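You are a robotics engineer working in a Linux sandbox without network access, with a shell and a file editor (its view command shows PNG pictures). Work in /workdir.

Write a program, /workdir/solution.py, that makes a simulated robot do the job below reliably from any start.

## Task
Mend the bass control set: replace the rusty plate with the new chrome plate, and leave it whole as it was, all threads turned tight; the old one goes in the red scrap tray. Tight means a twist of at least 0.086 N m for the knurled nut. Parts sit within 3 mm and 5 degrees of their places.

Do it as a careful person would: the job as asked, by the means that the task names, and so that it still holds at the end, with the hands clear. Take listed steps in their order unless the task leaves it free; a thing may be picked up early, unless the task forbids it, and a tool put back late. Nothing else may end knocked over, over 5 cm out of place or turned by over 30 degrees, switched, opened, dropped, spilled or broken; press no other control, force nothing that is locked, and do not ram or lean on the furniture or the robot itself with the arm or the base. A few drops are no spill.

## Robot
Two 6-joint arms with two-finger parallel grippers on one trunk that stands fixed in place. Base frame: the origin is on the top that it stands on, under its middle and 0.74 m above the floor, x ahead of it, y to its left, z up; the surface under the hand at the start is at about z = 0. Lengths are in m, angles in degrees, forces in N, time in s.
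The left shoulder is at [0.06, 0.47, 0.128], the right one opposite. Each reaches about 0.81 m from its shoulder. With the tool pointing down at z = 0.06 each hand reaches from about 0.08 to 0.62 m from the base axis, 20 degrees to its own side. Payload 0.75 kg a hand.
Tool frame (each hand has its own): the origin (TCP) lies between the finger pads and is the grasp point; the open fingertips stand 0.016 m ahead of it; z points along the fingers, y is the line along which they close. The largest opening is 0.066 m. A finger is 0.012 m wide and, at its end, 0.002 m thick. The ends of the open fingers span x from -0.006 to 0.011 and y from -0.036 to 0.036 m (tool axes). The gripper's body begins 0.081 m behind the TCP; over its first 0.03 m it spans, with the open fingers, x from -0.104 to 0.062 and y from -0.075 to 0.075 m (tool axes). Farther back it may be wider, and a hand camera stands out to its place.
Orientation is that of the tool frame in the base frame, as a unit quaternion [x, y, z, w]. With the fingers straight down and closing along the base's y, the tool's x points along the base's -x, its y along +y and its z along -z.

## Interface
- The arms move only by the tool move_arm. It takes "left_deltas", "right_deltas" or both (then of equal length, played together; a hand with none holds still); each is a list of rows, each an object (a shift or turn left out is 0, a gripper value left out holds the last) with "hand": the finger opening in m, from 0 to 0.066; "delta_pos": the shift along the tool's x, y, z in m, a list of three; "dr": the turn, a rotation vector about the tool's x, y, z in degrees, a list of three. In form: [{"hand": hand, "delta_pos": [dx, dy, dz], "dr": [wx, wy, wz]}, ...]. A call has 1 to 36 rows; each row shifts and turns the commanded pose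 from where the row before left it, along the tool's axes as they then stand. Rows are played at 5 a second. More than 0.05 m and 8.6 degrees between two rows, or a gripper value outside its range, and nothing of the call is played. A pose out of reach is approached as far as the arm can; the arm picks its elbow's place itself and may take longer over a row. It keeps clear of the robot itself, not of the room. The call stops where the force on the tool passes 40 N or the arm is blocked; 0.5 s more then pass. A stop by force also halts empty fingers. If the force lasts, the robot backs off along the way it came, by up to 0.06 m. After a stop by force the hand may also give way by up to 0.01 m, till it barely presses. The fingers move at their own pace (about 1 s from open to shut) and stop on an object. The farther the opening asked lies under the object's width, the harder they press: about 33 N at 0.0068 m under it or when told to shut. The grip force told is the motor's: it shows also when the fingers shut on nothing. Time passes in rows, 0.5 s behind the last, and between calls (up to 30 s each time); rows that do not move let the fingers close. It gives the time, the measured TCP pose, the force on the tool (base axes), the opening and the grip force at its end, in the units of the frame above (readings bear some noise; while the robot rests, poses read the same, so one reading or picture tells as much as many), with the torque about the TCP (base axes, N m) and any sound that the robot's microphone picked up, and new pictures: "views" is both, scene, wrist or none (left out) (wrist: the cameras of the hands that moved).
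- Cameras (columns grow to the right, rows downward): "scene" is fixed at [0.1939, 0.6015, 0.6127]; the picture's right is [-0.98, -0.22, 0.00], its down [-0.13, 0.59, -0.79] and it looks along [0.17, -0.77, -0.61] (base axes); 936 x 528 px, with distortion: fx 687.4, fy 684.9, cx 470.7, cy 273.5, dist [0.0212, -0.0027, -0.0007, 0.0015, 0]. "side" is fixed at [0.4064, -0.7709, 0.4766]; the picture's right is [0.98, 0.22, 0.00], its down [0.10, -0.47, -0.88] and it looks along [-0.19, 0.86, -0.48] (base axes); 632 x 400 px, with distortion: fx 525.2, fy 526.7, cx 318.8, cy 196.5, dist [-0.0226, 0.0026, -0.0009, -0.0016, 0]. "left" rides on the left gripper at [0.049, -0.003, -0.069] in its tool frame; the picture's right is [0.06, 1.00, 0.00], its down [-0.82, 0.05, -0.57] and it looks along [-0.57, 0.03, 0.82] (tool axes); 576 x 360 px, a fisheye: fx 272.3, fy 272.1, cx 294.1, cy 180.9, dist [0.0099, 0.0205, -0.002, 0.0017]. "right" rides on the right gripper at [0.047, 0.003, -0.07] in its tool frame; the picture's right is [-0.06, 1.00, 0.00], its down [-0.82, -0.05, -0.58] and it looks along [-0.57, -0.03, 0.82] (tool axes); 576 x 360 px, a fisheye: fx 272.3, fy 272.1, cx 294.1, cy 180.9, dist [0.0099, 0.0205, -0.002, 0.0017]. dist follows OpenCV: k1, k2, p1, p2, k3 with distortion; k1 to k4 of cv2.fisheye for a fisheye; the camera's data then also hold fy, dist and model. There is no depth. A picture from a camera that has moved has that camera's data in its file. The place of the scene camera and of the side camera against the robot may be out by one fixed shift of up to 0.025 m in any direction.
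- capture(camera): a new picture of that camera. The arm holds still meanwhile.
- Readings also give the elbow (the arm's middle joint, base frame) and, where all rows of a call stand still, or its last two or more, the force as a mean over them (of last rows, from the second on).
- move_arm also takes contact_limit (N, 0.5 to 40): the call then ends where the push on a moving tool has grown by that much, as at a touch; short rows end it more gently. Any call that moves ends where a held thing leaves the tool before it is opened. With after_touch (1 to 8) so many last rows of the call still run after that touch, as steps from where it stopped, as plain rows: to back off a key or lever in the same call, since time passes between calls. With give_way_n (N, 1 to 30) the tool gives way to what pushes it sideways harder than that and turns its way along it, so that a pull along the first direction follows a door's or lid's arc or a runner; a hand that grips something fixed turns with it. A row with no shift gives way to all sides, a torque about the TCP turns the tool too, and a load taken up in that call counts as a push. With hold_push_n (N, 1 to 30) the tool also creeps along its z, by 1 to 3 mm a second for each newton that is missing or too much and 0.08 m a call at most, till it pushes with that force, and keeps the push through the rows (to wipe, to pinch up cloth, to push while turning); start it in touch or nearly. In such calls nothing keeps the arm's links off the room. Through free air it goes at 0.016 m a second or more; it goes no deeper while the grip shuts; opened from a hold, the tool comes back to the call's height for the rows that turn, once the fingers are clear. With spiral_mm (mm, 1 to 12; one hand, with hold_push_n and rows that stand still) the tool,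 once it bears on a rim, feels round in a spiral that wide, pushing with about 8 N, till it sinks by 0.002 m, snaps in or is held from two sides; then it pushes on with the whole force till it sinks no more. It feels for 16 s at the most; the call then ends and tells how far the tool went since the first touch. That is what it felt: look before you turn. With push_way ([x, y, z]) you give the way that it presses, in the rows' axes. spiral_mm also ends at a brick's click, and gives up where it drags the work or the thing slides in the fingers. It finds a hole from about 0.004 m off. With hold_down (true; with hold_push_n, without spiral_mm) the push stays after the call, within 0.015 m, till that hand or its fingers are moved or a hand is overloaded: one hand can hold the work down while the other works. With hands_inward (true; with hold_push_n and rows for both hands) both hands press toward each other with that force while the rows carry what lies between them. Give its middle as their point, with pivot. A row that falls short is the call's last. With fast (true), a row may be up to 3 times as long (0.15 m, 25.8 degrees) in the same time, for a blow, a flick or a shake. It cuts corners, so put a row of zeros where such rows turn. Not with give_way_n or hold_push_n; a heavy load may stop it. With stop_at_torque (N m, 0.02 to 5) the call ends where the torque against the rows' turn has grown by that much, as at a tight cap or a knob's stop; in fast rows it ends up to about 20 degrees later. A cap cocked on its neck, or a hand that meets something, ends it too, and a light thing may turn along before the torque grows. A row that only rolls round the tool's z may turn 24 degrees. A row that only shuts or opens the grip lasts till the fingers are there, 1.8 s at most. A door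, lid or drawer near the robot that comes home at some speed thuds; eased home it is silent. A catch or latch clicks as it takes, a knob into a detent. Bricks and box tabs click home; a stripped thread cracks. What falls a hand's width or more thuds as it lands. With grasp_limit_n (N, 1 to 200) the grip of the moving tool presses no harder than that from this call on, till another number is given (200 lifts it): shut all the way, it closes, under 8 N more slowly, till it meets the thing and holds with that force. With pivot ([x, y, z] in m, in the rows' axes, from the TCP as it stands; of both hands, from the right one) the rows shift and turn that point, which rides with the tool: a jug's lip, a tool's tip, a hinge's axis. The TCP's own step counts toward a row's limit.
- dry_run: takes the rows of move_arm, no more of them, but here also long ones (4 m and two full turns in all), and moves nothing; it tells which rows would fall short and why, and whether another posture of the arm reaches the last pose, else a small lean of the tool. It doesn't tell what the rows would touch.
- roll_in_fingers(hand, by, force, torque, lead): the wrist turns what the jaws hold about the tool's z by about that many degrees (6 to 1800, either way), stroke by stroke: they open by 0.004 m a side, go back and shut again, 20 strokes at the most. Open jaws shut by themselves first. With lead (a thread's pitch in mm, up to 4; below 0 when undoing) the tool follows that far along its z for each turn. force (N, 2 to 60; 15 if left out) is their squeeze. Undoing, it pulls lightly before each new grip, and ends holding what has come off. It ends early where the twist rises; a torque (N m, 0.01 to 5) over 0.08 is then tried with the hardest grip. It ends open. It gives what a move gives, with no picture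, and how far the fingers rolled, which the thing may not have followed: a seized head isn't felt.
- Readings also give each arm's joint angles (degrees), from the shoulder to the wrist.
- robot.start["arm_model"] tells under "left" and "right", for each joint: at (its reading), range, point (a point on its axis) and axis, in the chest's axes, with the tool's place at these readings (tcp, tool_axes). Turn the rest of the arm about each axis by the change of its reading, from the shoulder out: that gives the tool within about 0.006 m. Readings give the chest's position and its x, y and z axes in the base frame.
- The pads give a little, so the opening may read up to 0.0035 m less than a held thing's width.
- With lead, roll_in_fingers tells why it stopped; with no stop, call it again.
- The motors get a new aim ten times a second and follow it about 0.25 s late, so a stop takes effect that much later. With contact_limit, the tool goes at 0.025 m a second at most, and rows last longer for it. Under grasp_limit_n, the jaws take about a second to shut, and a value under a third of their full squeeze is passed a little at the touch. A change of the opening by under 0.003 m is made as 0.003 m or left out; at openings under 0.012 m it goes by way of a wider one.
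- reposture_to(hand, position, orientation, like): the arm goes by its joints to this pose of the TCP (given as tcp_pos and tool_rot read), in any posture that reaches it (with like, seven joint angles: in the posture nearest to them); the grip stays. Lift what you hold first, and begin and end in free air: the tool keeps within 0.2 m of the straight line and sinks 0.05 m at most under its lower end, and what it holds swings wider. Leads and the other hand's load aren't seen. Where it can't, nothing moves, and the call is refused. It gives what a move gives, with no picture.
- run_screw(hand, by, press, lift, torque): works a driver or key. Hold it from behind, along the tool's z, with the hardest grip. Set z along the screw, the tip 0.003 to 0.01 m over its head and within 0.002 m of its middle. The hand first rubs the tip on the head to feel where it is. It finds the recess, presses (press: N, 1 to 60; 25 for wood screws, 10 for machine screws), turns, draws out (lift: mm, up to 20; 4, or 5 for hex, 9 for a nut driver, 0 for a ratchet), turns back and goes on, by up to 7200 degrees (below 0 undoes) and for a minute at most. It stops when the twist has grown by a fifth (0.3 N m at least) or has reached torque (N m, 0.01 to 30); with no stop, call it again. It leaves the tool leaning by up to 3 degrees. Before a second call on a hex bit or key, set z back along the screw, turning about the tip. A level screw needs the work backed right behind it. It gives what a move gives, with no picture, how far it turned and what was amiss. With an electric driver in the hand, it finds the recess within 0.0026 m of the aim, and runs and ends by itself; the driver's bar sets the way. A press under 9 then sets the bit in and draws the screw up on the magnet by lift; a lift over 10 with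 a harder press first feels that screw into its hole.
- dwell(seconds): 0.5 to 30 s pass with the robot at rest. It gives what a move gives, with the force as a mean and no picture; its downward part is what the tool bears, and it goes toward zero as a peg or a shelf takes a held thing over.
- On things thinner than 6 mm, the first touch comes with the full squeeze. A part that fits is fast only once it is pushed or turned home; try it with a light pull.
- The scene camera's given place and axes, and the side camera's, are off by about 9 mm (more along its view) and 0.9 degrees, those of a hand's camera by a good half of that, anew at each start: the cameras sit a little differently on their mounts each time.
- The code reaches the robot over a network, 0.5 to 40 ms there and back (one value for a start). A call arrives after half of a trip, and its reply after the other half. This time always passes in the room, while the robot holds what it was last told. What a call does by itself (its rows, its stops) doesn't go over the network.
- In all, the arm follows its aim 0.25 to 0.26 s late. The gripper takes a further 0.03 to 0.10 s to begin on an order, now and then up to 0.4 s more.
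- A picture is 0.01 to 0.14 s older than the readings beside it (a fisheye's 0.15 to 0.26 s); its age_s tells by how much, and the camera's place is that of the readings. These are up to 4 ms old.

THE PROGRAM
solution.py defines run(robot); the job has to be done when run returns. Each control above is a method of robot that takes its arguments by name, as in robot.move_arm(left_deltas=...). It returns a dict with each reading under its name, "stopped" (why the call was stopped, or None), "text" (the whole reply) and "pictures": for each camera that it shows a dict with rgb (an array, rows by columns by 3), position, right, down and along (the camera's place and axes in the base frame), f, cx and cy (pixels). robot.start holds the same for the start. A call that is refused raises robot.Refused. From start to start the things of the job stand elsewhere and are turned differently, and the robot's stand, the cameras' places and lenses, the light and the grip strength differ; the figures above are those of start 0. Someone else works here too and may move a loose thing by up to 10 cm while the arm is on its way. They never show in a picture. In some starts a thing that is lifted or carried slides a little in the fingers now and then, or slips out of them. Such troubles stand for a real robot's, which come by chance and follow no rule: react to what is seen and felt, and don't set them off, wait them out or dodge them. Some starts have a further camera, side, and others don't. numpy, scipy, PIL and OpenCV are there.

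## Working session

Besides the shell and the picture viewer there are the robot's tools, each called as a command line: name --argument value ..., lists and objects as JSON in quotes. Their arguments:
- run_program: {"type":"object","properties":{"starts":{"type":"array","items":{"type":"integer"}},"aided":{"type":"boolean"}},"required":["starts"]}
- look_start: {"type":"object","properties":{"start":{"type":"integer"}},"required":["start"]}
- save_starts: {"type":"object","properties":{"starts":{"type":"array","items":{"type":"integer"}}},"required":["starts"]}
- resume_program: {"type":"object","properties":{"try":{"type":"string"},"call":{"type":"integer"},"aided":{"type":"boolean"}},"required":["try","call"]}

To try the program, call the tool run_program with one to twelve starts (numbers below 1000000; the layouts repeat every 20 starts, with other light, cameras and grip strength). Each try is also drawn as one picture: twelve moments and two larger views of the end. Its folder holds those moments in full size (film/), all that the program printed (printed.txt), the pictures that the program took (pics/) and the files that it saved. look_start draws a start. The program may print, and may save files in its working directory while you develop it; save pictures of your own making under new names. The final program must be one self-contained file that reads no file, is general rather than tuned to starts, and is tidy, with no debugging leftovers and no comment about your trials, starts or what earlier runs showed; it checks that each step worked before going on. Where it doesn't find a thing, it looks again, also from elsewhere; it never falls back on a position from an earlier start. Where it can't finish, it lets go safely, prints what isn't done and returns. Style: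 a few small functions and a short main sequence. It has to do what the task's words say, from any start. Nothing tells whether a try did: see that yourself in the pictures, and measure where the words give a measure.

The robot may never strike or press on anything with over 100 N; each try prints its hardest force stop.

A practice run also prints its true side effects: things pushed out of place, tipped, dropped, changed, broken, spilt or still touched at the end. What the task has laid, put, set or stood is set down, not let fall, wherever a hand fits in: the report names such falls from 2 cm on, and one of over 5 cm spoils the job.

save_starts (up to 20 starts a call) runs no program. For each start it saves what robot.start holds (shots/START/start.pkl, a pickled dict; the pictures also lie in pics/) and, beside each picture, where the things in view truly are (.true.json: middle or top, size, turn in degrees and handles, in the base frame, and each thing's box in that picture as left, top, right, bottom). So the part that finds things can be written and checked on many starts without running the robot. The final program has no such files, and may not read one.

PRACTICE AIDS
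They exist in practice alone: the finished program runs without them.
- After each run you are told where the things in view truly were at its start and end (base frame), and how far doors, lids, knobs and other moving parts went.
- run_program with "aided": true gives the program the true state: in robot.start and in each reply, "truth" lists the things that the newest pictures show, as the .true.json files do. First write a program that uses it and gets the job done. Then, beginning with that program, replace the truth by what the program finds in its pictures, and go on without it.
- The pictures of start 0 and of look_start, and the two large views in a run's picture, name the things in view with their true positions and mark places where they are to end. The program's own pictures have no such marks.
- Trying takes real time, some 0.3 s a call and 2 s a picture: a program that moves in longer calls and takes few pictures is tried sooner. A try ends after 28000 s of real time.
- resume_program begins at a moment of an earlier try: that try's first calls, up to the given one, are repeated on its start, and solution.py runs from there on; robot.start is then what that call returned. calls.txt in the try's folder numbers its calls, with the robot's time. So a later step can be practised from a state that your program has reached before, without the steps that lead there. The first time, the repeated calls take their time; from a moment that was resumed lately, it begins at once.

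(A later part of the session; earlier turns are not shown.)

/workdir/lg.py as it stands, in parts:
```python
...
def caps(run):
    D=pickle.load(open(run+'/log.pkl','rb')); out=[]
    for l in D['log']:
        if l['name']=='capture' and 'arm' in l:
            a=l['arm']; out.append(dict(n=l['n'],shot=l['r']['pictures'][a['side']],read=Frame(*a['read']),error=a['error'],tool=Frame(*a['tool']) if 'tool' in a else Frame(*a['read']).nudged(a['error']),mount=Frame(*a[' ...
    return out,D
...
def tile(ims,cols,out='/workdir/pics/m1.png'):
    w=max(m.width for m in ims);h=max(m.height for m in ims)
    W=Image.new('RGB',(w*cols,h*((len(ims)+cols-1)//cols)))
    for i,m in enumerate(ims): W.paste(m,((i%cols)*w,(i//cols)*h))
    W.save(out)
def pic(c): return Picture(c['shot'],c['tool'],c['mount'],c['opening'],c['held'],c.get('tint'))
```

run_program --starts '[66,67,68,69,70,71,72,73,74,75,76,77]'

```text
start 66: the program ran to its end; ended at 1999 s after 2124 calls; force stops 0; side effects: none; picture: runs/052_start66/film.png
truly, at the start (base frame, m): chrome plate middle [0.331, 0.147, 0.019], turned -19.0 degrees; knurled nut middle [0.316, 0.012, 0.039], turned -90.0 degrees; dome knob middle [0.316, 0.012, 0.053], turned -90.0 degrees; knurled nut middle [0.316, -0.04, 0.039], turned -90.0 degrees; dome knob middle [0.316, -0.04, 0.053], turned -90.0 degrees; knurled nut middle [0.316, -0.092, 0.039], turned -90.0 degrees; dome knob middle [0.316, -0.092, 0.053], turned -90.0 degrees; rusty plate middle [0.316, -0.04, 0.035], turned -90.0 degrees; red scrap tray top [0.292, -0.256, 0.004], turned -88.0 degrees; plate rest middle [0.331, 0.147, 0.009], turned -109.0 degrees; scrap tray middle [0.292, -0.256, 0.014], turned -88.0 degrees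; leaflet middle [0.598, -0.103, 0.133], turned -91.0 degrees; keeper bar middle [0.301, -0.48, 0.018], turned -90.0 degrees; keeper bar middle [0.356, -0.48, 0.018], turned -90.0 degrees; ferrite bar middle [0.246, -0.48, 0.018], turned -90.0 degrees; ribbed board middle [0.301, -0.48, 0.007], turned -90.0 degrees
truly, at the end (base frame, m): chrome plate middle [0.316, -0.039, 0.035], turned -90.0 degrees; knurled nut middle [0.316, 0.012, 0.039], turned 152.0 degrees; dome knob middle [0.316, 0.012, 0.053], turned -90.0 degrees; knurled nut middle [0.316, -0.04, 0.039], turned 136.0 degrees; dome knob middle [0.316, -0.04, 0.053], turned -88.0 degrees; knurled nut middle [0.316, -0.092, 0.039], turned 141.0 degrees; dome knob middle [0.316, -0.092, 0.053], turned -89.0 degrees; rusty plate middle [0.294, -0.258, 0.005], turned -177.0 degrees; red scrap tray top [0.293, -0.255, 0.004], turned -88.0 degrees; ferrite bar middle [0.246, -0.48, 0.018], turned -90.0 degrees; keeper bar middle [0.301, -0.48, 0.018], turned -90.0 degrees; ribbed board middle [0.301, -0.48, 0.007], turned -90.0 degrees; scrap tray middle [0.293, -0.255, 0.014], turned -88.0 degrees; keeper bar middle [0.356, -0.48, 0.018], turned -90.0 degrees; plate rest middle [0.331, 0.148, 0.009], turned -109.0 degrees; pickup base middle [0.241, -0.66, 0.023], turned -90.0 degrees
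The chrome plate is fitted, its nuts are tight, the knobs are on and the rusty plate is in the tray.
calls 2124 real 1098

start 67: the program ran to its end; ended at 2078 s after 2177 calls; force stops 0; side effects: none; picture: runs/052_start67/film.png
truly, at the start (base frame, m): chrome plate middle [0.223, 0.254, 0.019], turned 7.0 degrees; knurled nut middle [0.266, 0.112, 0.039], turned -90.0 degrees; dome knob middle [0.266, 0.112, 0.053], turned -90.0 degrees; knurled nut middle [0.266, 0.06, 0.039], turned -90.0 degrees; dome knob middle [0.266, 0.06, 0.053], turned -90.0 degrees; knurled nut middle [0.266, 0.008, 0.039], turned -90.0 degrees; dome knob middle [0.266, 0.008, 0.053], turned -90.0 degrees; rusty plate middle [0.266, 0.06, 0.035], turned -90.0 degrees; red scrap tray top [0.156, -0.04, 0.004], turned -166.0 degrees; scrap tray middle [0.156, -0.04, 0.014], turned -166.0 degrees; leaflet middle [0.522, -0.044, 0.133], turned -97.0 degrees; plate rest middle [0.223, 0.254, 0.009], turned -83.0 degrees; keeper bar middle [0.306, -0.38, 0.018], turned -90.0 degrees; keeper bar middle [0.251, -0.38, 0.018], turned -90.0 degrees; ribbed board middle [0.251, -0.38, 0.007], turned -90.0 degrees; ferrite bar middle [0.196, -0.38, 0.018], turned -90.0 degrees
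truly, at the end (base frame, m): chrome plate middle [0.266, 0.061, 0.035], turned -91.0 degrees; knurled nut middle [0.266, 0.112, 0.039], turned 118.0 degrees; dome knob middle [0.266, 0.112, 0.053], turned -91.0 degrees; knurled nut middle [0.266, 0.06, 0.039], turned 149.0 degrees; dome knob middle [0.266, 0.06, 0.053], turned -90.0 degrees; knurled nut middle [0.266, 0.008, 0.039], turned 154.0 degrees; dome knob middle [0.266, 0.008, 0.053], turned -90.0 degrees; rusty plate middle [0.156, -0.041, 0.005], turned -74.0 degrees; red scrap tray top [0.158, -0.04, 0.004], turned -166.0 degrees; keeper bar middle [0.251, -0.38, 0.018], turned -90.0 degrees; ferrite bar middle [0.196, -0.38, 0.018], turned -90.0 degrees; keeper bar middle [0.306, -0.38, 0.018], turned -90.0 degrees; ribbed board middle [0.251, -0.38, 0.007], turned -90.0 degrees; plate rest middle [0.223, 0.254, 0.009], turned -83.0 degrees; pickup base middle [0.191, -0.56, 0.023], turned -90.0 degrees; pickup shell middle [0.311, -0.56, 0.011], turned -90.0 degrees
The chrome plate is fitted, its nuts are tight, the knobs are on and the rusty plate is in the tray.
calls 2177 real 1125

start 68: the program ran to its end; ended at 2060 s after 2210 calls; force stops 0; side effects: none; picture: runs/052_start68/film.png
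truly, at the start (base frame, m): chrome plate middle [0.245, 0.131, 0.019], turned 15.0 degrees; knurled nut middle [0.366, 0.112, 0.039], turned -90.0 degrees; dome knob middle [0.366, 0.112, 0.053], turned -90.0 degrees; knurled nut middle [0.366, 0.06, 0.039], turned -90.0 degrees; dome knob middle [0.366, 0.06, 0.053], turned -90.0 degrees; knurled nut middle [0.366, 0.008, 0.039], turned -90.0 degrees; dome knob middle [0.366, 0.008, 0.053], turned -90.0 degrees; rusty plate middle [0.366, 0.06, 0.035], turned -90.0 degrees; red scrap tray top [0.282, -0.167, 0.004], turned -58.0 degrees; plate rest middle [0.245, 0.131, 0.009], turned -75.0 degrees; scrap tray middle [0.282, -0.167, 0.014], turned -58.0 degrees; leaflet middle [0.631, 0.032, 0.133], turned -86.0 degrees; keeper bar middle [0.351, -0.38, 0.018], turned -90.0 degrees; ferrite bar middle [0.296, -0.38, 0.018], turned -90.0 degrees; keeper bar middle [0.406, -0.38, 0.018], turned -90.0 degrees; ribbed board middle [0.351, -0.38, 0.007], turned -90.0 degrees
truly, at the end (base frame, m): chrome plate middle [0.366, 0.06, 0.035], turned -90.0 degrees; knurled nut middle [0.366, 0.112, 0.039], turned 118.0 degrees; dome knob middle [0.366, 0.112, 0.053], turned -120.0 degrees; knurled nut middle [0.366, 0.06, 0.039], turned 159.0 degrees; dome knob middle [0.366, 0.06, 0.053], turned -115.0 degrees; knurled nut middle [0.366, 0.008, 0.039], turned -90.0 degrees; dome knob middle [0.366, 0.008, 0.053], turned -90.0 degrees; rusty plate middle [0.282, -0.162, 0.005], turned 33.0 degrees; red scrap tray top [0.284, -0.169, 0.004], turned -58.0 degrees; ferrite bar middle [0.296, -0.38, 0.018], turned -90.0 degrees; keeper bar middle [0.351, -0.38, 0.018], turned -90.0 degrees; ribbed board middle [0.351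, -0.38, 0.007], turned -90.0 degrees; keeper bar middle [0.406, -0.38, 0.018], turned -90.0 degrees; pickup base middle [0.291, -0.56, 0.023], turned -90.0 degrees; scrap tray middle [0.284, -0.169, 0.014], turned -58.0 degrees; pickup shell middle [0.411, -0.56, 0.011], turned -90.0 degrees
955 pick_up_plate Trouble('the chrome plate slipped out of the fingers')
The chrome plate is fitted, its nuts are tight, the knobs are on and the rusty plate is in the tray.
calls 2210 real 1115

start 69: the program ran to its end; ended at 2126 s after 2207 calls; force stops 0; side effects: none; picture: runs/052_start69/film.png
truly, at the start (base frame, m): chrome plate middle [0.267, 0.197, 0.019], turned 3.0 degrees; knurled nut middle [0.366, 0.112, 0.039], turned -90.0 degrees; dome knob middle [0.366, 0.112, 0.053], turned -90.0 degrees; knurled nut middle [0.366, 0.06, 0.039], turned -90.0 degrees; dome knob middle [0.366, 0.06, 0.053], turned -90.0 degrees; knurled nut middle [0.366, 0.008, 0.039], turned -90.0 degrees; dome knob middle [0.366, 0.008, 0.053], turned -90.0 degrees; rusty plate middle [0.366, 0.06, 0.035], turned -90.0 degrees; red scrap tray top [0.255, -0.15, 0.004], turned -95.0 degrees; plate rest middle [0.267, 0.197, 0.009], turned -87.0 degrees; scrap tray middle [0.255, -0.15, 0.014], turned -95.0 degrees; leaflet middle [0.623, 0.012, 0.133], turned -84.0 degrees; ferrite bar middle [0.296, -0.38, 0.018], turned -90.0 degrees; keeper bar middle [0.351, -0.38, 0.018], turned -90.0 degrees; ribbed board middle [0.351, -0.38, 0.007], turned -90.0 degrees; keeper bar middle [0.406, -0.38, 0.018], turned -90.0 degrees
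truly, at the end (base frame, m): chrome plate middle [0.366, 0.061, 0.035], turned -90.0 degrees; knurled nut middle [0.366, 0.112, 0.039], turned 169.0 degrees; dome knob middle [0.366, 0.112, 0.053], turned -90.0 degrees; knurled nut middle [0.366, 0.06, 0.039], turned 166.0 degrees; dome knob middle [0.366, 0.06, 0.053], turned -91.0 degrees; knurled nut middle [0.366, 0.008, 0.039], turned -95.0 degrees; dome knob middle [0.366, 0.008, 0.053], turned -91.0 degrees; rusty plate middle [0.253, -0.151, 0.005], turned 176.0 degrees; red scrap tray top [0.254, -0.152, 0.004], turned -95.0 degrees; ferrite bar middle [0.296, -0.38, 0.018], turned -90.0 degrees; keeper bar middle [0.351, -0.38, 0.018], turned -90.0 degrees; ribbed board middle [0.351, -0.38, 0.007], turned -90.0 degrees; keeper bar middle [0.406, -0.38, 0.018], turned -90.0 degrees; pickup base middle [0.291, -0.56, 0.023], turned -90.0 degrees; plate rest middle [0.267, 0.198, 0.009], turned -87.0 degrees; pickup shell middle [0.411, -0.56, 0.011], turned -90.0 degrees
The chrome plate is fitted, its nuts are tight, the knobs are on and the rusty plate is in the tray.
calls 2207 real 1129

start 70: the program ran to its end; ended at 2220 s after 2343 calls; force stops 0; side effects: none; picture: runs/052_start70/film.png
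truly, at the start (base frame, m): chrome plate middle [0.345, 0.151, 0.019], turned -5.0 degrees; knurled nut middle [0.366, 0.012, 0.039], turned -90.0 degrees; dome knob middle [0.366, 0.012, 0.053], turned -90.0 degrees; knurled nut middle [0.366, -0.04, 0.039], turned -90.0 degrees; dome knob middle [0.366, -0.04, 0.053], turned -90.0 degrees; knurled nut middle [0.366, -0.092, 0.039], turned -90.0 degrees; dome knob middle [0.366, -0.092, 0.053], turned -90.0 degrees; rusty plate middle [0.366, -0.04, 0.035], turned -90.0 degrees; red scrap tray top [0.294, -0.248, 0.004], turned -100.0 degrees; plate rest middle [0.345, 0.151, 0.009], turned -95.0 degrees; scrap tray middle [0.294, -0.248, 0.014], turned -100.0 degrees; leaflet middle [0.609, 0.017, 0.133], turned -84.0 degrees; ferrite bar middle [0.296, -0.48, 0.018], turned -90.0 degrees; keeper bar middle [0.351, -0.48, 0.018], turned -90.0 degrees; ribbed board middle [0.351, -0.48, 0.007], turned -90.0 degrees; keeper bar middle [0.406, -0.48, 0.018], turned -90.0 degrees
truly, at the end (base frame, m): chrome plate middle [0.366, -0.04, 0.035], turned -89.0 degrees; knurled nut middle [0.366, 0.012, 0.039], turned 165.0 degrees; dome knob middle [0.366, 0.012, 0.053], turned -90.0 degrees; knurled nut middle [0.366, -0.04, 0.039], turned 140.0 degrees; dome knob middle [0.366, -0.04, 0.053], turned -89.0 degrees; knurled nut middle [0.366, -0.092, 0.039], turned 97.0 degrees; dome knob middle [0.366, -0.092, 0.053], turned -90.0 degrees; rusty plate middle [0.293, -0.244, 0.005], turned 172.0 degrees; red scrap tray top [0.293, -0.248, 0.004], turned -100.0 degrees; ferrite bar middle [0.296, -0.48, 0.018], turned -90.0 degrees; keeper bar middle [0.351, -0.48, 0.018], turned -90.0 degrees; scrap tray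 middle [0.293, -0.248, 0.014], turned -100.0 degrees; ribbed board middle [0.351, -0.48, 0.007], turned -90.0 degrees; keeper bar middle [0.406, -0.48, 0.018], turned -90.0 degrees; plate rest middle [0.345, 0.151, 0.009], turned -95.0 degrees; pickup base middle [0.291, -0.66, 0.023], turned -90.0 degrees
The chrome plate is fitted, its nuts are tight, the knobs are on and the rusty plate is in the tray.
calls 2343 real 1157

start 71: the program ran to its end; ended at 2062 s after 2119 calls; force stops 0; side effects: none; picture: runs/052_start71/film.png
truly, at the start (base frame, m): chrome plate middle [0.228, 0.195, 0.019], turned 38.0 degrees; knurled nut middle [0.316, 0.062, 0.039], turned -90.0 degrees; dome knob middle [0.316, 0.062, 0.053], turned -90.0 degrees; knurled nut middle [0.316, 0.01, 0.039], turned -90.0 degrees; dome knob middle [0.316, 0.01, 0.053], turned -90.0 degrees; knurled nut middle [0.316, -0.042, 0.039], turned -90.0 degrees; dome knob middle [0.316, -0.042, 0.053], turned -90.0 degrees; rusty plate middle [0.316, 0.01, 0.035], turned -90.0 degrees; red scrap tray top [0.306, -0.162, 0.004], turned -81.0 degrees; scrap tray middle [0.306, -0.162, 0.014], turned -81.0 degrees; leaflet middle [0.542, 0.091, 0.133], turned -94.0 degrees; plate rest middle [0.228, 0.195, 0.009], turned -52.0 degrees; keeper bar middle [0.301, -0.43, 0.018], turned -90.0 degrees; ferrite bar middle [0.246, -0.43, 0.018], turned -90.0 degrees; keeper bar middle [0.356, -0.43, 0.018], turned -90.0 degrees; ribbed board middle [0.301, -0.43, 0.007], turned -90.0 degrees
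truly, at the end (base frame, m): chrome plate middle [0.316, 0.011, 0.035], turned 90.0 degrees; knurled nut middle [0.316, 0.062, 0.039], turned 154.0 degrees; dome knob middle [0.316, 0.062, 0.053], turned -91.0 degrees; knurled nut middle [0.316, 0.01, 0.039], turned 169.0 degrees; dome knob middle [0.316, 0.01, 0.053], turned -90.0 degrees; knurled nut middle [0.316, -0.042, 0.039], turned 90.0 degrees; dome knob middle [0.316, -0.042, 0.053], turned -90.0 degrees; rusty plate middle [0.306, -0.16, 0.005], turned -171.0 degrees; red scrap tray top [0.306, -0.162, 0.004], turned -81.0 degrees; ferrite bar middle [0.246, -0.43, 0.018], turned -90.0 degrees; keeper bar middle [0.301, -0.43, 0.018], turned -90.0 degrees; ribbed board middle [0.301, -0.43, 0.007], turned -90.0 degrees; keeper bar middle [0.356, -0.43, 0.018], turned -90.0 degrees; plate rest middle [0.228, 0.195, 0.009], turned -52.0 degrees; pickup base middle [0.241, -0.61, 0.023], turned -90.0 degrees; scrap tray middle [0.306, -0.162, 0.014], turned -81.0 degrees
The chrome plate is fitted, its nuts are tight, the knobs are on and the rusty plate is in the tray.
calls 2119 real 1095

start 72: the program ran to its end; ended at 2006 s after 2119 calls; force stops 0; side effects: none; picture: runs/052_start72/film.png
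truly, at the start (base frame, m): chrome plate middle [0.283, 0.27, 0.019], turned 22.0 degrees; knurled nut middle [0.366, 0.162, 0.039], turned -90.0 degrees; dome knob middle [0.366, 0.162, 0.053], turned -90.0 degrees; knurled nut middle [0.366, 0.11, 0.039], turned -90.0 degrees; dome knob middle [0.366, 0.11, 0.053], turned -90.0 degrees; knurled nut middle [0.366, 0.058, 0.039], turned -90.0 degrees; dome knob middle [0.366, 0.058, 0.053], turned -90.0 degrees; rusty plate middle [0.366, 0.11, 0.035], turned -90.0 degrees; red scrap tray top [0.461, 0.079, 0.004], turned 170.0 degrees; scrap tray middle [0.461, 0.079, 0.014], turned 170.0 degrees; plate rest middle [0.283, 0.27, 0.009], turned -68.0 degrees; leaflet middle [0.636, 0.106, 0.133], turned -90.0 degrees; ferrite bar middle [0.296, -0.33, 0.018], turned -90.0 degrees; keeper bar middle [0.351, -0.33, 0.018], turned -90.0 degrees; ribbed board middle [0.351, -0.33, 0.007], turned -90.0 degrees; keeper bar middle [0.406, -0.33, 0.018], turned -90.0 degrees
truly, at the end (base frame, m): chrome plate middle [0.366, 0.111, 0.035], turned -90.0 degrees; knurled nut middle [0.366, 0.162, 0.039], turned 129.0 degrees; dome knob middle [0.366, 0.162, 0.053], turned -91.0 degrees; knurled nut middle [0.366, 0.11, 0.039], turned 162.0 degrees; dome knob middle [0.366, 0.11, 0.053], turned -90.0 degrees; knurled nut middle [0.366, 0.058, 0.039], turned 159.0 degrees; dome knob middle [0.366, 0.058, 0.053], turned -90.0 degrees; rusty plate middle [0.462, 0.078, 0.005], turned -99.0 degrees; ferrite bar middle [0.296, -0.33, 0.018], turned -90.0 degrees; keeper bar middle [0.351, -0.33, 0.018], turned -90.0 degrees; pickup base middle [0.291, -0.51, 0.023], turned -90.0 degrees; plate rest middle [0.283, 0.27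, 0.009], turned -68.0 degrees; ribbed board middle [0.351, -0.33, 0.007], turned -90.0 degrees; keeper bar middle [0.406, -0.33, 0.018], turned -90.0 degrees; pickup shell middle [0.411, -0.51, 0.011], turned -90.0 degrees; pickup coil middle [0.261, -0.71, 0.006], turned -90.0 degrees
The chrome plate is fitted, its nuts are tight, the knobs are on and the rusty plate is in the tray.
calls 2119 real 1086

start 73: the program ran to its end; ended at 2141 s after 2239 calls; force stops 0; side effects: none; picture: runs/052_start73/film.png
truly, at the start (base frame, m): chrome plate middle [0.414, 0.293, 0.019], turned 24.0 degrees; knurled nut middle [0.366, 0.112, 0.039], turned -90.0 degrees; dome knob middle [0.366, 0.112, 0.053], turned -90.0 degrees; knurled nut middle [0.366, 0.06, 0.039], turned -90.0 degrees; dome knob middle [0.366, 0.06, 0.053], turned -90.0 degrees; knurled nut middle [0.366, 0.008, 0.039], turned -90.0 degrees; dome knob middle [0.366, 0.008, 0.053], turned -90.0 degrees; rusty plate middle [0.366, 0.06, 0.035], turned -90.0 degrees; red scrap tray top [0.369, -0.138, 0.004], turned -58.0 degrees; scrap tray middle [0.369, -0.138, 0.014], turned -58.0 degrees; keeper bar middle [0.351, -0.38, 0.018], turned -90.0 degrees; ferrite bar middle [0.296, -0.38, 0.018], turned -90.0 degrees; plate rest middle [0.414, 0.293, 0.009], turned -66.0 degrees; keeper bar middle [0.406, -0.38, 0.018], turned -90.0 degrees; ribbed board middle [0.351, -0.38, 0.007], turned -90.0 degrees; leaflet middle [0.632, 0.099, 0.133], turned -91.0 degrees
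truly, at the end (base frame, m): chrome plate middle [0.366, 0.06, 0.035], turned -90.0 degrees; knurled nut middle [0.366, 0.112, 0.039], turned 46.0 degrees; dome knob middle [0.366, 0.112, 0.053], turned -91.0 degrees; knurled nut middle [0.366, 0.06, 0.039], turned 167.0 degrees; dome knob middle [0.366, 0.06, 0.053], turned -91.0 degrees; knurled nut middle [0.366, 0.008, 0.039], turned -114.0 degrees; dome knob middle [0.366, 0.008, 0.053], turned -91.0 degrees; rusty plate middle [0.366, -0.137, 0.005], turned 34.0 degrees; red scrap tray top [0.371, -0.139, 0.004], turned -58.0 degrees; ferrite bar middle [0.296, -0.38, 0.018], turned -90.0 degrees; keeper bar middle [0.351, -0.38, 0.018], turned -90.0 degrees; ribbed board middle [0.351, -0.38, 0.007], turned -90.0 degrees; keeper bar middle [0.406, -0.38, 0.018], turned -90.0 degrees; pickup base middle [0.291, -0.56, 0.023], turned -90.0 degrees; plate rest middle [0.413, 0.293, 0.009], turned -66.0 degrees; pickup shell middle [0.411, -0.56, 0.011], turned -90.0 degrees
The chrome plate is fitted, its nuts are tight, the knobs are on and the rusty plate is in the tray.
calls 2239 real 1139

start 74: the program ran to its end; ended at 2145 s after 2215 calls; force stops 0; side effects: none; picture: runs/052_start74/film.png
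truly, at the start (base frame, m): chrome plate middle [0.129, 0.092, 0.019], turned -15.0 degrees; knurled nut middle [0.266, 0.062, 0.039], turned -90.0 degrees; dome knob middle [0.266, 0.062, 0.053], turned -90.0 degrees; knurled nut middle [0.266, 0.01, 0.039], turned -90.0 degrees; dome knob middle [0.266, 0.01, 0.053], turned -90.0 degrees; knurled nut middle [0.266, -0.042, 0.039], turned -90.0 degrees; dome knob middle [0.266, -0.042, 0.053], turned -90.0 degrees; rusty plate middle [0.266, 0.01, 0.035], turned -90.0 degrees; red scrap tray top [0.295, -0.193, 0.004], turned -94.0 degrees; leaflet middle [0.48, 0.091, 0.133], turned -86.0 degrees; scrap tray middle [0.295, -0.193, 0.014], turned -94.0 degrees; plate rest middle [0.129, 0.092, 0.009], turned -105.0 degrees; keeper bar middle [0.306, -0.43, 0.018], turned -90.0 degrees; keeper bar middle [0.251, -0.43, 0.018], turned -90.0 degrees; ribbed board middle [0.251, -0.43, 0.007], turned -90.0 degrees; ferrite bar middle [0.196, -0.43, 0.018], turned -90.0 degrees
truly, at the end (base frame, m): chrome plate middle [0.266, 0.011, 0.035], turned -90.0 degrees; knurled nut middle [0.266, 0.062, 0.039], turned 148.0 degrees; dome knob middle [0.266, 0.062, 0.053], turned -91.0 degrees; knurled nut middle [0.266, 0.01, 0.039], turned 154.0 degrees; dome knob middle [0.266, 0.01, 0.053], turned -90.0 degrees; knurled nut middle [0.266, -0.042, 0.039], turned 149.0 degrees; dome knob middle [0.266, -0.042, 0.053], turned -88.0 degrees; rusty plate middle [0.3, -0.194, 0.005], turned 176.0 degrees; red scrap tray top [0.295, -0.193, 0.004], turned -94.0 degrees; keeper bar middle [0.251, -0.43, 0.018], turned -90.0 degrees; ferrite bar middle [0.196, -0.43, 0.018], turned -90.0 degrees; keeper bar middle [0.306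, -0.43, 0.018], turned -90.0 degrees; ribbed board middle [0.251, -0.43, 0.007], turned -90.0 degrees; scrap tray middle [0.295, -0.193, 0.014], turned -94.0 degrees; pickup base middle [0.191, -0.61, 0.023], turned -90.0 degrees; pickup shell middle [0.311, -0.61, 0.011], turned -90.0 degrees
1316 pick_up Trouble('the nut does not stand under the hand')
The chrome plate is fitted, its nuts are tight, the knobs are on and the rusty plate is in the tray.
calls 2215 real 1136

start 75: the program ran to its end; ended at 2144 s after 2255 calls; force stops 0; side effects: none; picture: runs/052_start75/film.png
truly, at the start (base frame, m): chrome plate middle [0.31, 0.282, 0.019], turned -35.0 degrees; knurled nut middle [0.366, 0.112, 0.039], turned -90.0 degrees; dome knob middle [0.366, 0.112, 0.053], turned -90.0 degrees; knurled nut middle [0.366, 0.06, 0.039], turned -90.0 degrees; dome knob middle [0.366, 0.06, 0.053], turned -90.0 degrees; knurled nut middle [0.366, 0.008, 0.039], turned -90.0 degrees; dome knob middle [0.366, 0.008, 0.053], turned -90.0 degrees; rusty plate middle [0.366, 0.06, 0.035], turned -90.0 degrees; red scrap tray top [0.339, -0.166, 0.004], turned -90.0 degrees; plate rest middle [0.31, 0.282, 0.009], turned -125.0 degrees; scrap tray middle [0.339, -0.166, 0.014], turned -90.0 degrees; leaflet middle [0.602, 0.089, 0.133], turned -89.0 degrees; keeper bar middle [0.351, -0.38, 0.018], turned -90.0 degrees; ferrite bar middle [0.296, -0.38, 0.018], turned -90.0 degrees; keeper bar middle [0.406, -0.38, 0.018], turned -90.0 degrees; ribbed board middle [0.351, -0.38, 0.007], turned -90.0 degrees
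truly, at the end (base frame, m): chrome plate middle [0.366, 0.059, 0.035], turned -90.0 degrees; knurled nut middle [0.366, 0.112, 0.039], turned 125.0 degrees; dome knob middle [0.366, 0.112, 0.053], turned -91.0 degrees; knurled nut middle [0.366, 0.06, 0.039], turned 158.0 degrees; dome knob middle [0.366, 0.06, 0.053], turned -90.0 degrees; knurled nut middle [0.366, 0.008, 0.039], turned 154.0 degrees; dome knob middle [0.366, 0.008, 0.053], turned -91.0 degrees; rusty plate middle [0.34, -0.165, 0.005], turned -180.0 degrees; red scrap tray top [0.339, -0.168, 0.004], turned -90.0 degrees; ferrite bar middle [0.296, -0.38, 0.018], turned -90.0 degrees; keeper bar middle [0.351, -0.38, 0.018], turned -90.0 degrees; ribbed board middle [0.351, -0.38, 0.007], turned -90.0 degrees; plate rest middle [0.31, 0.283, 0.009], turned -125.0 degrees; keeper bar middle [0.406, -0.38, 0.018], turned -90.0 degrees; pickup base middle [0.291, -0.56, 0.023], turned -90.0 degrees; pickup shell middle [0.411, -0.56, 0.011], turned -90.0 degrees
960 seat_chrome_plate Trouble('the chrome plate slipped out of the fingers')
The chrome plate is fitted, its nuts are tight, the knobs are on and the rusty plate is in the tray.
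calls 2255 real 1142

start 76: the program ran to its end; ended at 2034 s after 2115 calls; force stops 0; side effects: none; picture: runs/052_start76/film.png
truly, at the start (base frame, m): chrome plate middle [0.289, 0.198, 0.019], turned 20.0 degrees; knurled nut middle [0.316, 0.012, 0.039], turned -90.0 degrees; dome knob middle [0.316, 0.012, 0.053], turned -90.0 degrees; knurled nut middle [0.316, -0.04, 0.039], turned -90.0 degrees; dome knob middle [0.316, -0.04, 0.053], turned -90.0 degrees; knurled nut middle [0.316, -0.092, 0.039], turned -90.0 degrees; dome knob middle [0.316, -0.092, 0.053], turned -90.0 degrees; rusty plate middle [0.316, -0.04, 0.035], turned -90.0 degrees; red scrap tray top [0.338, -0.219, 0.004], turned -105.0 degrees; scrap tray middle [0.338, -0.219, 0.014], turned -105.0 degrees; plate rest middle [0.289, 0.198, 0.009], turned -70.0 degrees; leaflet middle [0.589, 0.067, 0.133], turned -91.0 degrees; keeper bar middle [0.356, -0.48, 0.018], turned -90.0 degrees; keeper bar middle [0.301, -0.48, 0.018], turned -90.0 degrees; ribbed board middle [0.301, -0.48, 0.007], turned -90.0 degrees; ferrite bar middle [0.246, -0.48, 0.018], turned -90.0 degrees
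truly, at the end (base frame, m): chrome plate middle [0.316, -0.039, 0.035], turned -91.0 degrees; knurled nut middle [0.316, 0.012, 0.039], turned 160.0 degrees; dome knob middle [0.316, 0.012, 0.053], turned -92.0 degrees; knurled nut middle [0.316, -0.04, 0.039], turned 144.0 degrees; dome knob middle [0.316, -0.04, 0.053], turned -91.0 degrees; knurled nut middle [0.316, -0.092, 0.039], turned 132.0 degrees; dome knob middle [0.316, -0.092, 0.053], turned -65.0 degrees; rusty plate middle [0.342, -0.221, 0.005], turned 164.0 degrees; red scrap tray top [0.338, -0.22, 0.004], turned -104.0 degrees; ferrite bar middle [0.246, -0.48, 0.018], turned -90.0 degrees; keeper bar middle [0.301, -0.48, 0.018], turned -90.0 degrees; ribbed board middle [0.301, -0.48, 0.007], turned -90.0 degrees; keeper bar middle [0.356, -0.48, 0.018], turned -90.0 degrees; scrap tray middle [0.338, -0.22, 0.014], turned -104.0 degrees; plate rest middle [0.289, 0.199, 0.009], turned -70.0 degrees; pickup base middle [0.241, -0.66, 0.023], turned -90.0 degrees
The chrome plate is fitted, its nuts are tight, the knobs are on and the rusty plate is in the tray.
calls 2115 real 1102

start 77: the program ran to its end; ended at 206 s after 683 calls; force stops 0; side effects: none; picture: runs/052_start77/film.png
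truly, at the start (base frame, m): chrome plate middle [0.331, 0.159, 0.019], turned 0.0 degrees; knurled nut middle [0.316, 0.062, 0.039], turned -90.0 degrees; dome knob middle [0.316, 0.062, 0.053], turned -90.0 degrees; knurled nut middle [0.316, 0.01, 0.039], turned -90.0 degrees; dome knob middle [0.316, 0.01, 0.053], turned -90.0 degrees; knurled nut middle [0.316, -0.042, 0.039], turned -90.0 degrees; dome knob middle [0.316, -0.042, 0.053], turned -90.0 degrees; rusty plate middle [0.316, 0.01, 0.035], turned -90.0 degrees; red scrap tray top [0.227, -0.177, 0.004], turned -105.0 degrees; plate rest middle [0.331, 0.159, 0.009], turned -90.0 degrees; scrap tray middle [0.227, -0.177, 0.014], turned -105.0 degrees; leaflet middle [0.581, -0.087, 0.133], turned -95.0 degrees; keeper bar middle [0.356, -0.43, 0.018], turned -90.0 degrees; keeper bar middle [0.301, -0.43, 0.018], turned -90.0 degrees; ribbed board middle [0.301, -0.43, 0.007], turned -90.0 degrees; ferrite bar middle [0.246, -0.43, 0.018], turned -90.0 degrees
truly, at the end (base frame, m): chrome plate middle [0.331, 0.159, 0.019], turned 0.0 degrees; knurled nut middle [0.316, 0.062, 0.039], turned -90.0 degrees; dome knob middle [0.316, 0.062, 0.053], turned -90.0 degrees; knurled nut middle [0.316, 0.01, 0.039], turned -90.0 degrees; dome knob middle [0.316, 0.01, 0.053], turned -90.0 degrees; knurled nut middle [0.316, -0.042, 0.039], turned -90.0 degrees; dome knob middle [0.316, -0.042, 0.054], turned -90.0 degrees; rusty plate middle [0.316, 0.01, 0.035], turned -90.0 degrees; red scrap tray top [0.227, -0.177, 0.004], turned -105.0 degrees; ferrite bar middle [0.246, -0.43, 0.018], turned -90.0 degrees; keeper bar middle [0.301, -0.43, 0.018], turned -90.0 degrees; ribbed board middle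 [0.301, -0.43, 0.007], turned -90.0 degrees; keeper bar middle [0.356, -0.43, 0.018], turned -90.0 degrees; scrap tray middle [0.227, -0.177, 0.014], turned -105.0 degrees; pickup base middle [0.241, -0.61, 0.023], turned -90.0 degrees; plate rest middle [0.331, 0.159, 0.009], turned -90.0 degrees
158 park Trouble('there is no room for the knob')
213 park Trouble('there is no room for the knob')
268 park Trouble('there is no room for the knob')
323 park Trouble('there is no room for the knob')
378 park Trouble('there is no room for the knob')
433 park Trouble('there is no room for the knob')
488 park Trouble('there is no room for the knob')
543 park Trouble('there is no room for the knob')
598 park Trouble('there is no room for the knob')
653 park Trouble('there is no room for the knob')
Stopped, as there is no room for the knob. Not done: pull knob 1 off; pull knob 2 off; pull knob 3 off; undo nut 3; undo nut 2; undo nut 1; lay the rusty plate in the tray; fit the chrome plate; fit and tighten nut 3; fit and tighten nut 2; fit and tighten nut 1; push knob 1 on; push knob 2 on; push knob 3 on.
calls 683 real 500
```

```bash
cd /workdir && awk '$1<=160' runs/052_start77/trace.txt | cut -c1-170 | awk '!/\[dry\]/ || ++n<=3'; python3 - <<'E'
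from lg import *
C,D=caps('runs/052_start77')
print([(c['n'],c['side'],None if c['tint'] is None else np.round(c['tint'],2).tolist()) for c in C[:24]])
ims=[]
for c in [c for c in C if c['side']=='right'][2:6]+[c for c in C if 105<c['n']<160][:2]:
    p=pic(c); ims+= [Image.fromarray(c['shot']['rgb']).resize((432,270)),Image.fromarray(np.uint8(p.table*255)).convert('RGB').resize((432,270))]
tile(ims,4)
E
```

```text
   0 >> survey
   7   fit_mount 0.99
  16   fit_mount 0.88
  52   find control set r400 [320.   4.   0.] [0. 0. 3.] d [20.  4.] s 0.77
  52   find control set r400 [320.  14.   0.] [0. 0. 0.] d [20. 14.] s 0.84
  58   find control set r80 [320.   2.   0.] [0. 0. 3.] d [  0. -12.] s 0.75
  58   fit_base [61 17 32] d [ 1.1 -2.4  2.8  1.4  1.6  1.7]
  58   fit_base [61 18 32] d [ 0.1 -0.1  0.1  0.   0.1  0. ]
  58   correct l [7.2 9.8 2.9 1.4 1.7 0.  1.3]
  62   find control set r80 [318.  14.   0.] [0. 0. 0.] d [-2.  0.] s 0.74
  62   fit_base [42 32 44] d [-2.6 -0.1 -1.7 -0.2 -0.8 -0.1]
  62   fit_base [42 32 44] d [-0.1  0.  -0.  -0.  -0.  -0. ]
  62   correct l [6.5 9.8 1.2 1.2 0.9 0.  1.4]
  62   correct l [0.  0.  1.2 1.2 0.9 0.  1. ]
  62   measure_base [313.5   4.3   0. ] [0.  0.  0.4]
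  68   find control set r80 [319.5  14.3   0. ] [0.  0.  0.4] d [ 6. 10.] s 0.81
  68   fit_base [51 30 33] d [ 4.  -0.2  2.6  0.3  1.8 -1.1]
  68   fit_base [51 30 33] d [ 0.1  0.   0.  -0.   0.   0. ]
  68   correct r [ -1.9 -10.1   2.6   0.4   1.8  -0.    1.1]
  68   find chrome plate r400 [327.5 156.3  18. ] [  0.    0.  -89.6] d [ 14. 152.] s 0.80
  68   find chrome plate r400 [605.5  92.3   9. ] [  0.    0.  -14.6] d [292.  88.] s 0.18
  68   find scrap tray r400 [ 229.5 -173.7    0. ] [ 0.   0.  75.4] d [ -84. -178.] s 0.76
  68   find scrap tray r400 [ 223.5 -183.7    0. ] [ 0.   0.  75.4] d [ -90. -188.] s 0.95
  68 >> carry knob-47.7
  68   >> pull_knob knob-47.7
  69     >> approach
  73       fit_base [28 20 21] d [ 0.3  0.9 -0.7 -0.3  0.2 -0.4]
  73       correct r [-1.5 -9.2  1.9  0.1  2.1 -0.   1.5]
  86     glide True miss [-0.  -0.1  0.1  0.6 -0.5 -0. ] r tip [314.  -47.7  46.1] F [-2. -4.  2.] w 34.3
  91     grasp True r tip [313.  -47.2  45.6] F [-1. -2.  0.] w 18.7
  94     [move_arm] heard: pop
 101     glide True miss [-0.8 -0.6  0.9 -0.8  0.6  0.1] r tip [312.  -48.   59.5] F [ 1.  1. -5.] w 18.7
 102     glide True miss [-0.1 -0.3 -0.8  0.   0.   0. ] r tip [311.9 -48.3  61.7] F [ 0.  2. -5.] w 18.7
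 102   >> park knob-47.7
 110     [dry] right hand would fall short: row 1, 2 (row 1: the arm would meet the robot's body; short by 0.007 m and 0.0 degrees; no clear posture reaches the last pose
 111     [dry] right hand would fall short: row 1, 2 (row 1: the arm would meet the robot's body; short by 0.007 m and 0.0 degrees; no clear posture reaches the last pose
 112     [dry] right hand would fall short: row 1, 2 (row 1: the arm would meet the robot's body; short by 0.021 m and 0.0 degrees; no clear posture reaches the last pose
 158     !! park Trouble('there is no room for the knob')
 158 >> back_off
 158   >> park knob-47.7
[(4, 'left', None), (7, 'left', None), (13, 'right', None), (16, 'right', None), (25, 'left', [1.0, 1.0, 0.8899999856948853]), (28, 'left', [1.0, 1.0, 0.8899999856948853]), (31, 'left', [1.0, 1.0, 0.8899999856948853]), (34, 'left', [1.0, 1.0, 0.8899999856948853]), (42, 'right', [1.0, 1.0, 0.8899999856948853]), (45, 'right', [1.0, 1.0, 0.8899999856948853]), (48, 'right', [1.0, 1.0, 0.8899999856948853]), (51, 'right', [1.0, 1.0, 0.8899999856948853]), (58, 'left', [1.0, 1.0, 0.8899999856948853]), (62, 'left', [1.0, 1.0, 0.8899999856948853]), (68, 'right', [1.0, 1.0, 0.8899999856948853]), (73, 'right', [1.0, 1.0, 0.8899999856948853]), (109, 'right', [1.0, 1.0, 0.8899999856948853]), (164, 'right', [1.0, 1.0, 0.8899999856948853]), (219, 'right', [1.0, 1.0, 0.8899999856948853]), (274, 'right', [1.0, 1.0, 0.8899999856948853]), (329, 'right', [1.0, 1.0, 0.8899999856948853]), (384, 'right', [1.0, 1.0, 0.8899999856948853]), (439, 'right', [1.0, 1.0, 0.8899999856948853]), (494, 'right', [1.0, 1.0, 0.8899999856948853])]
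```

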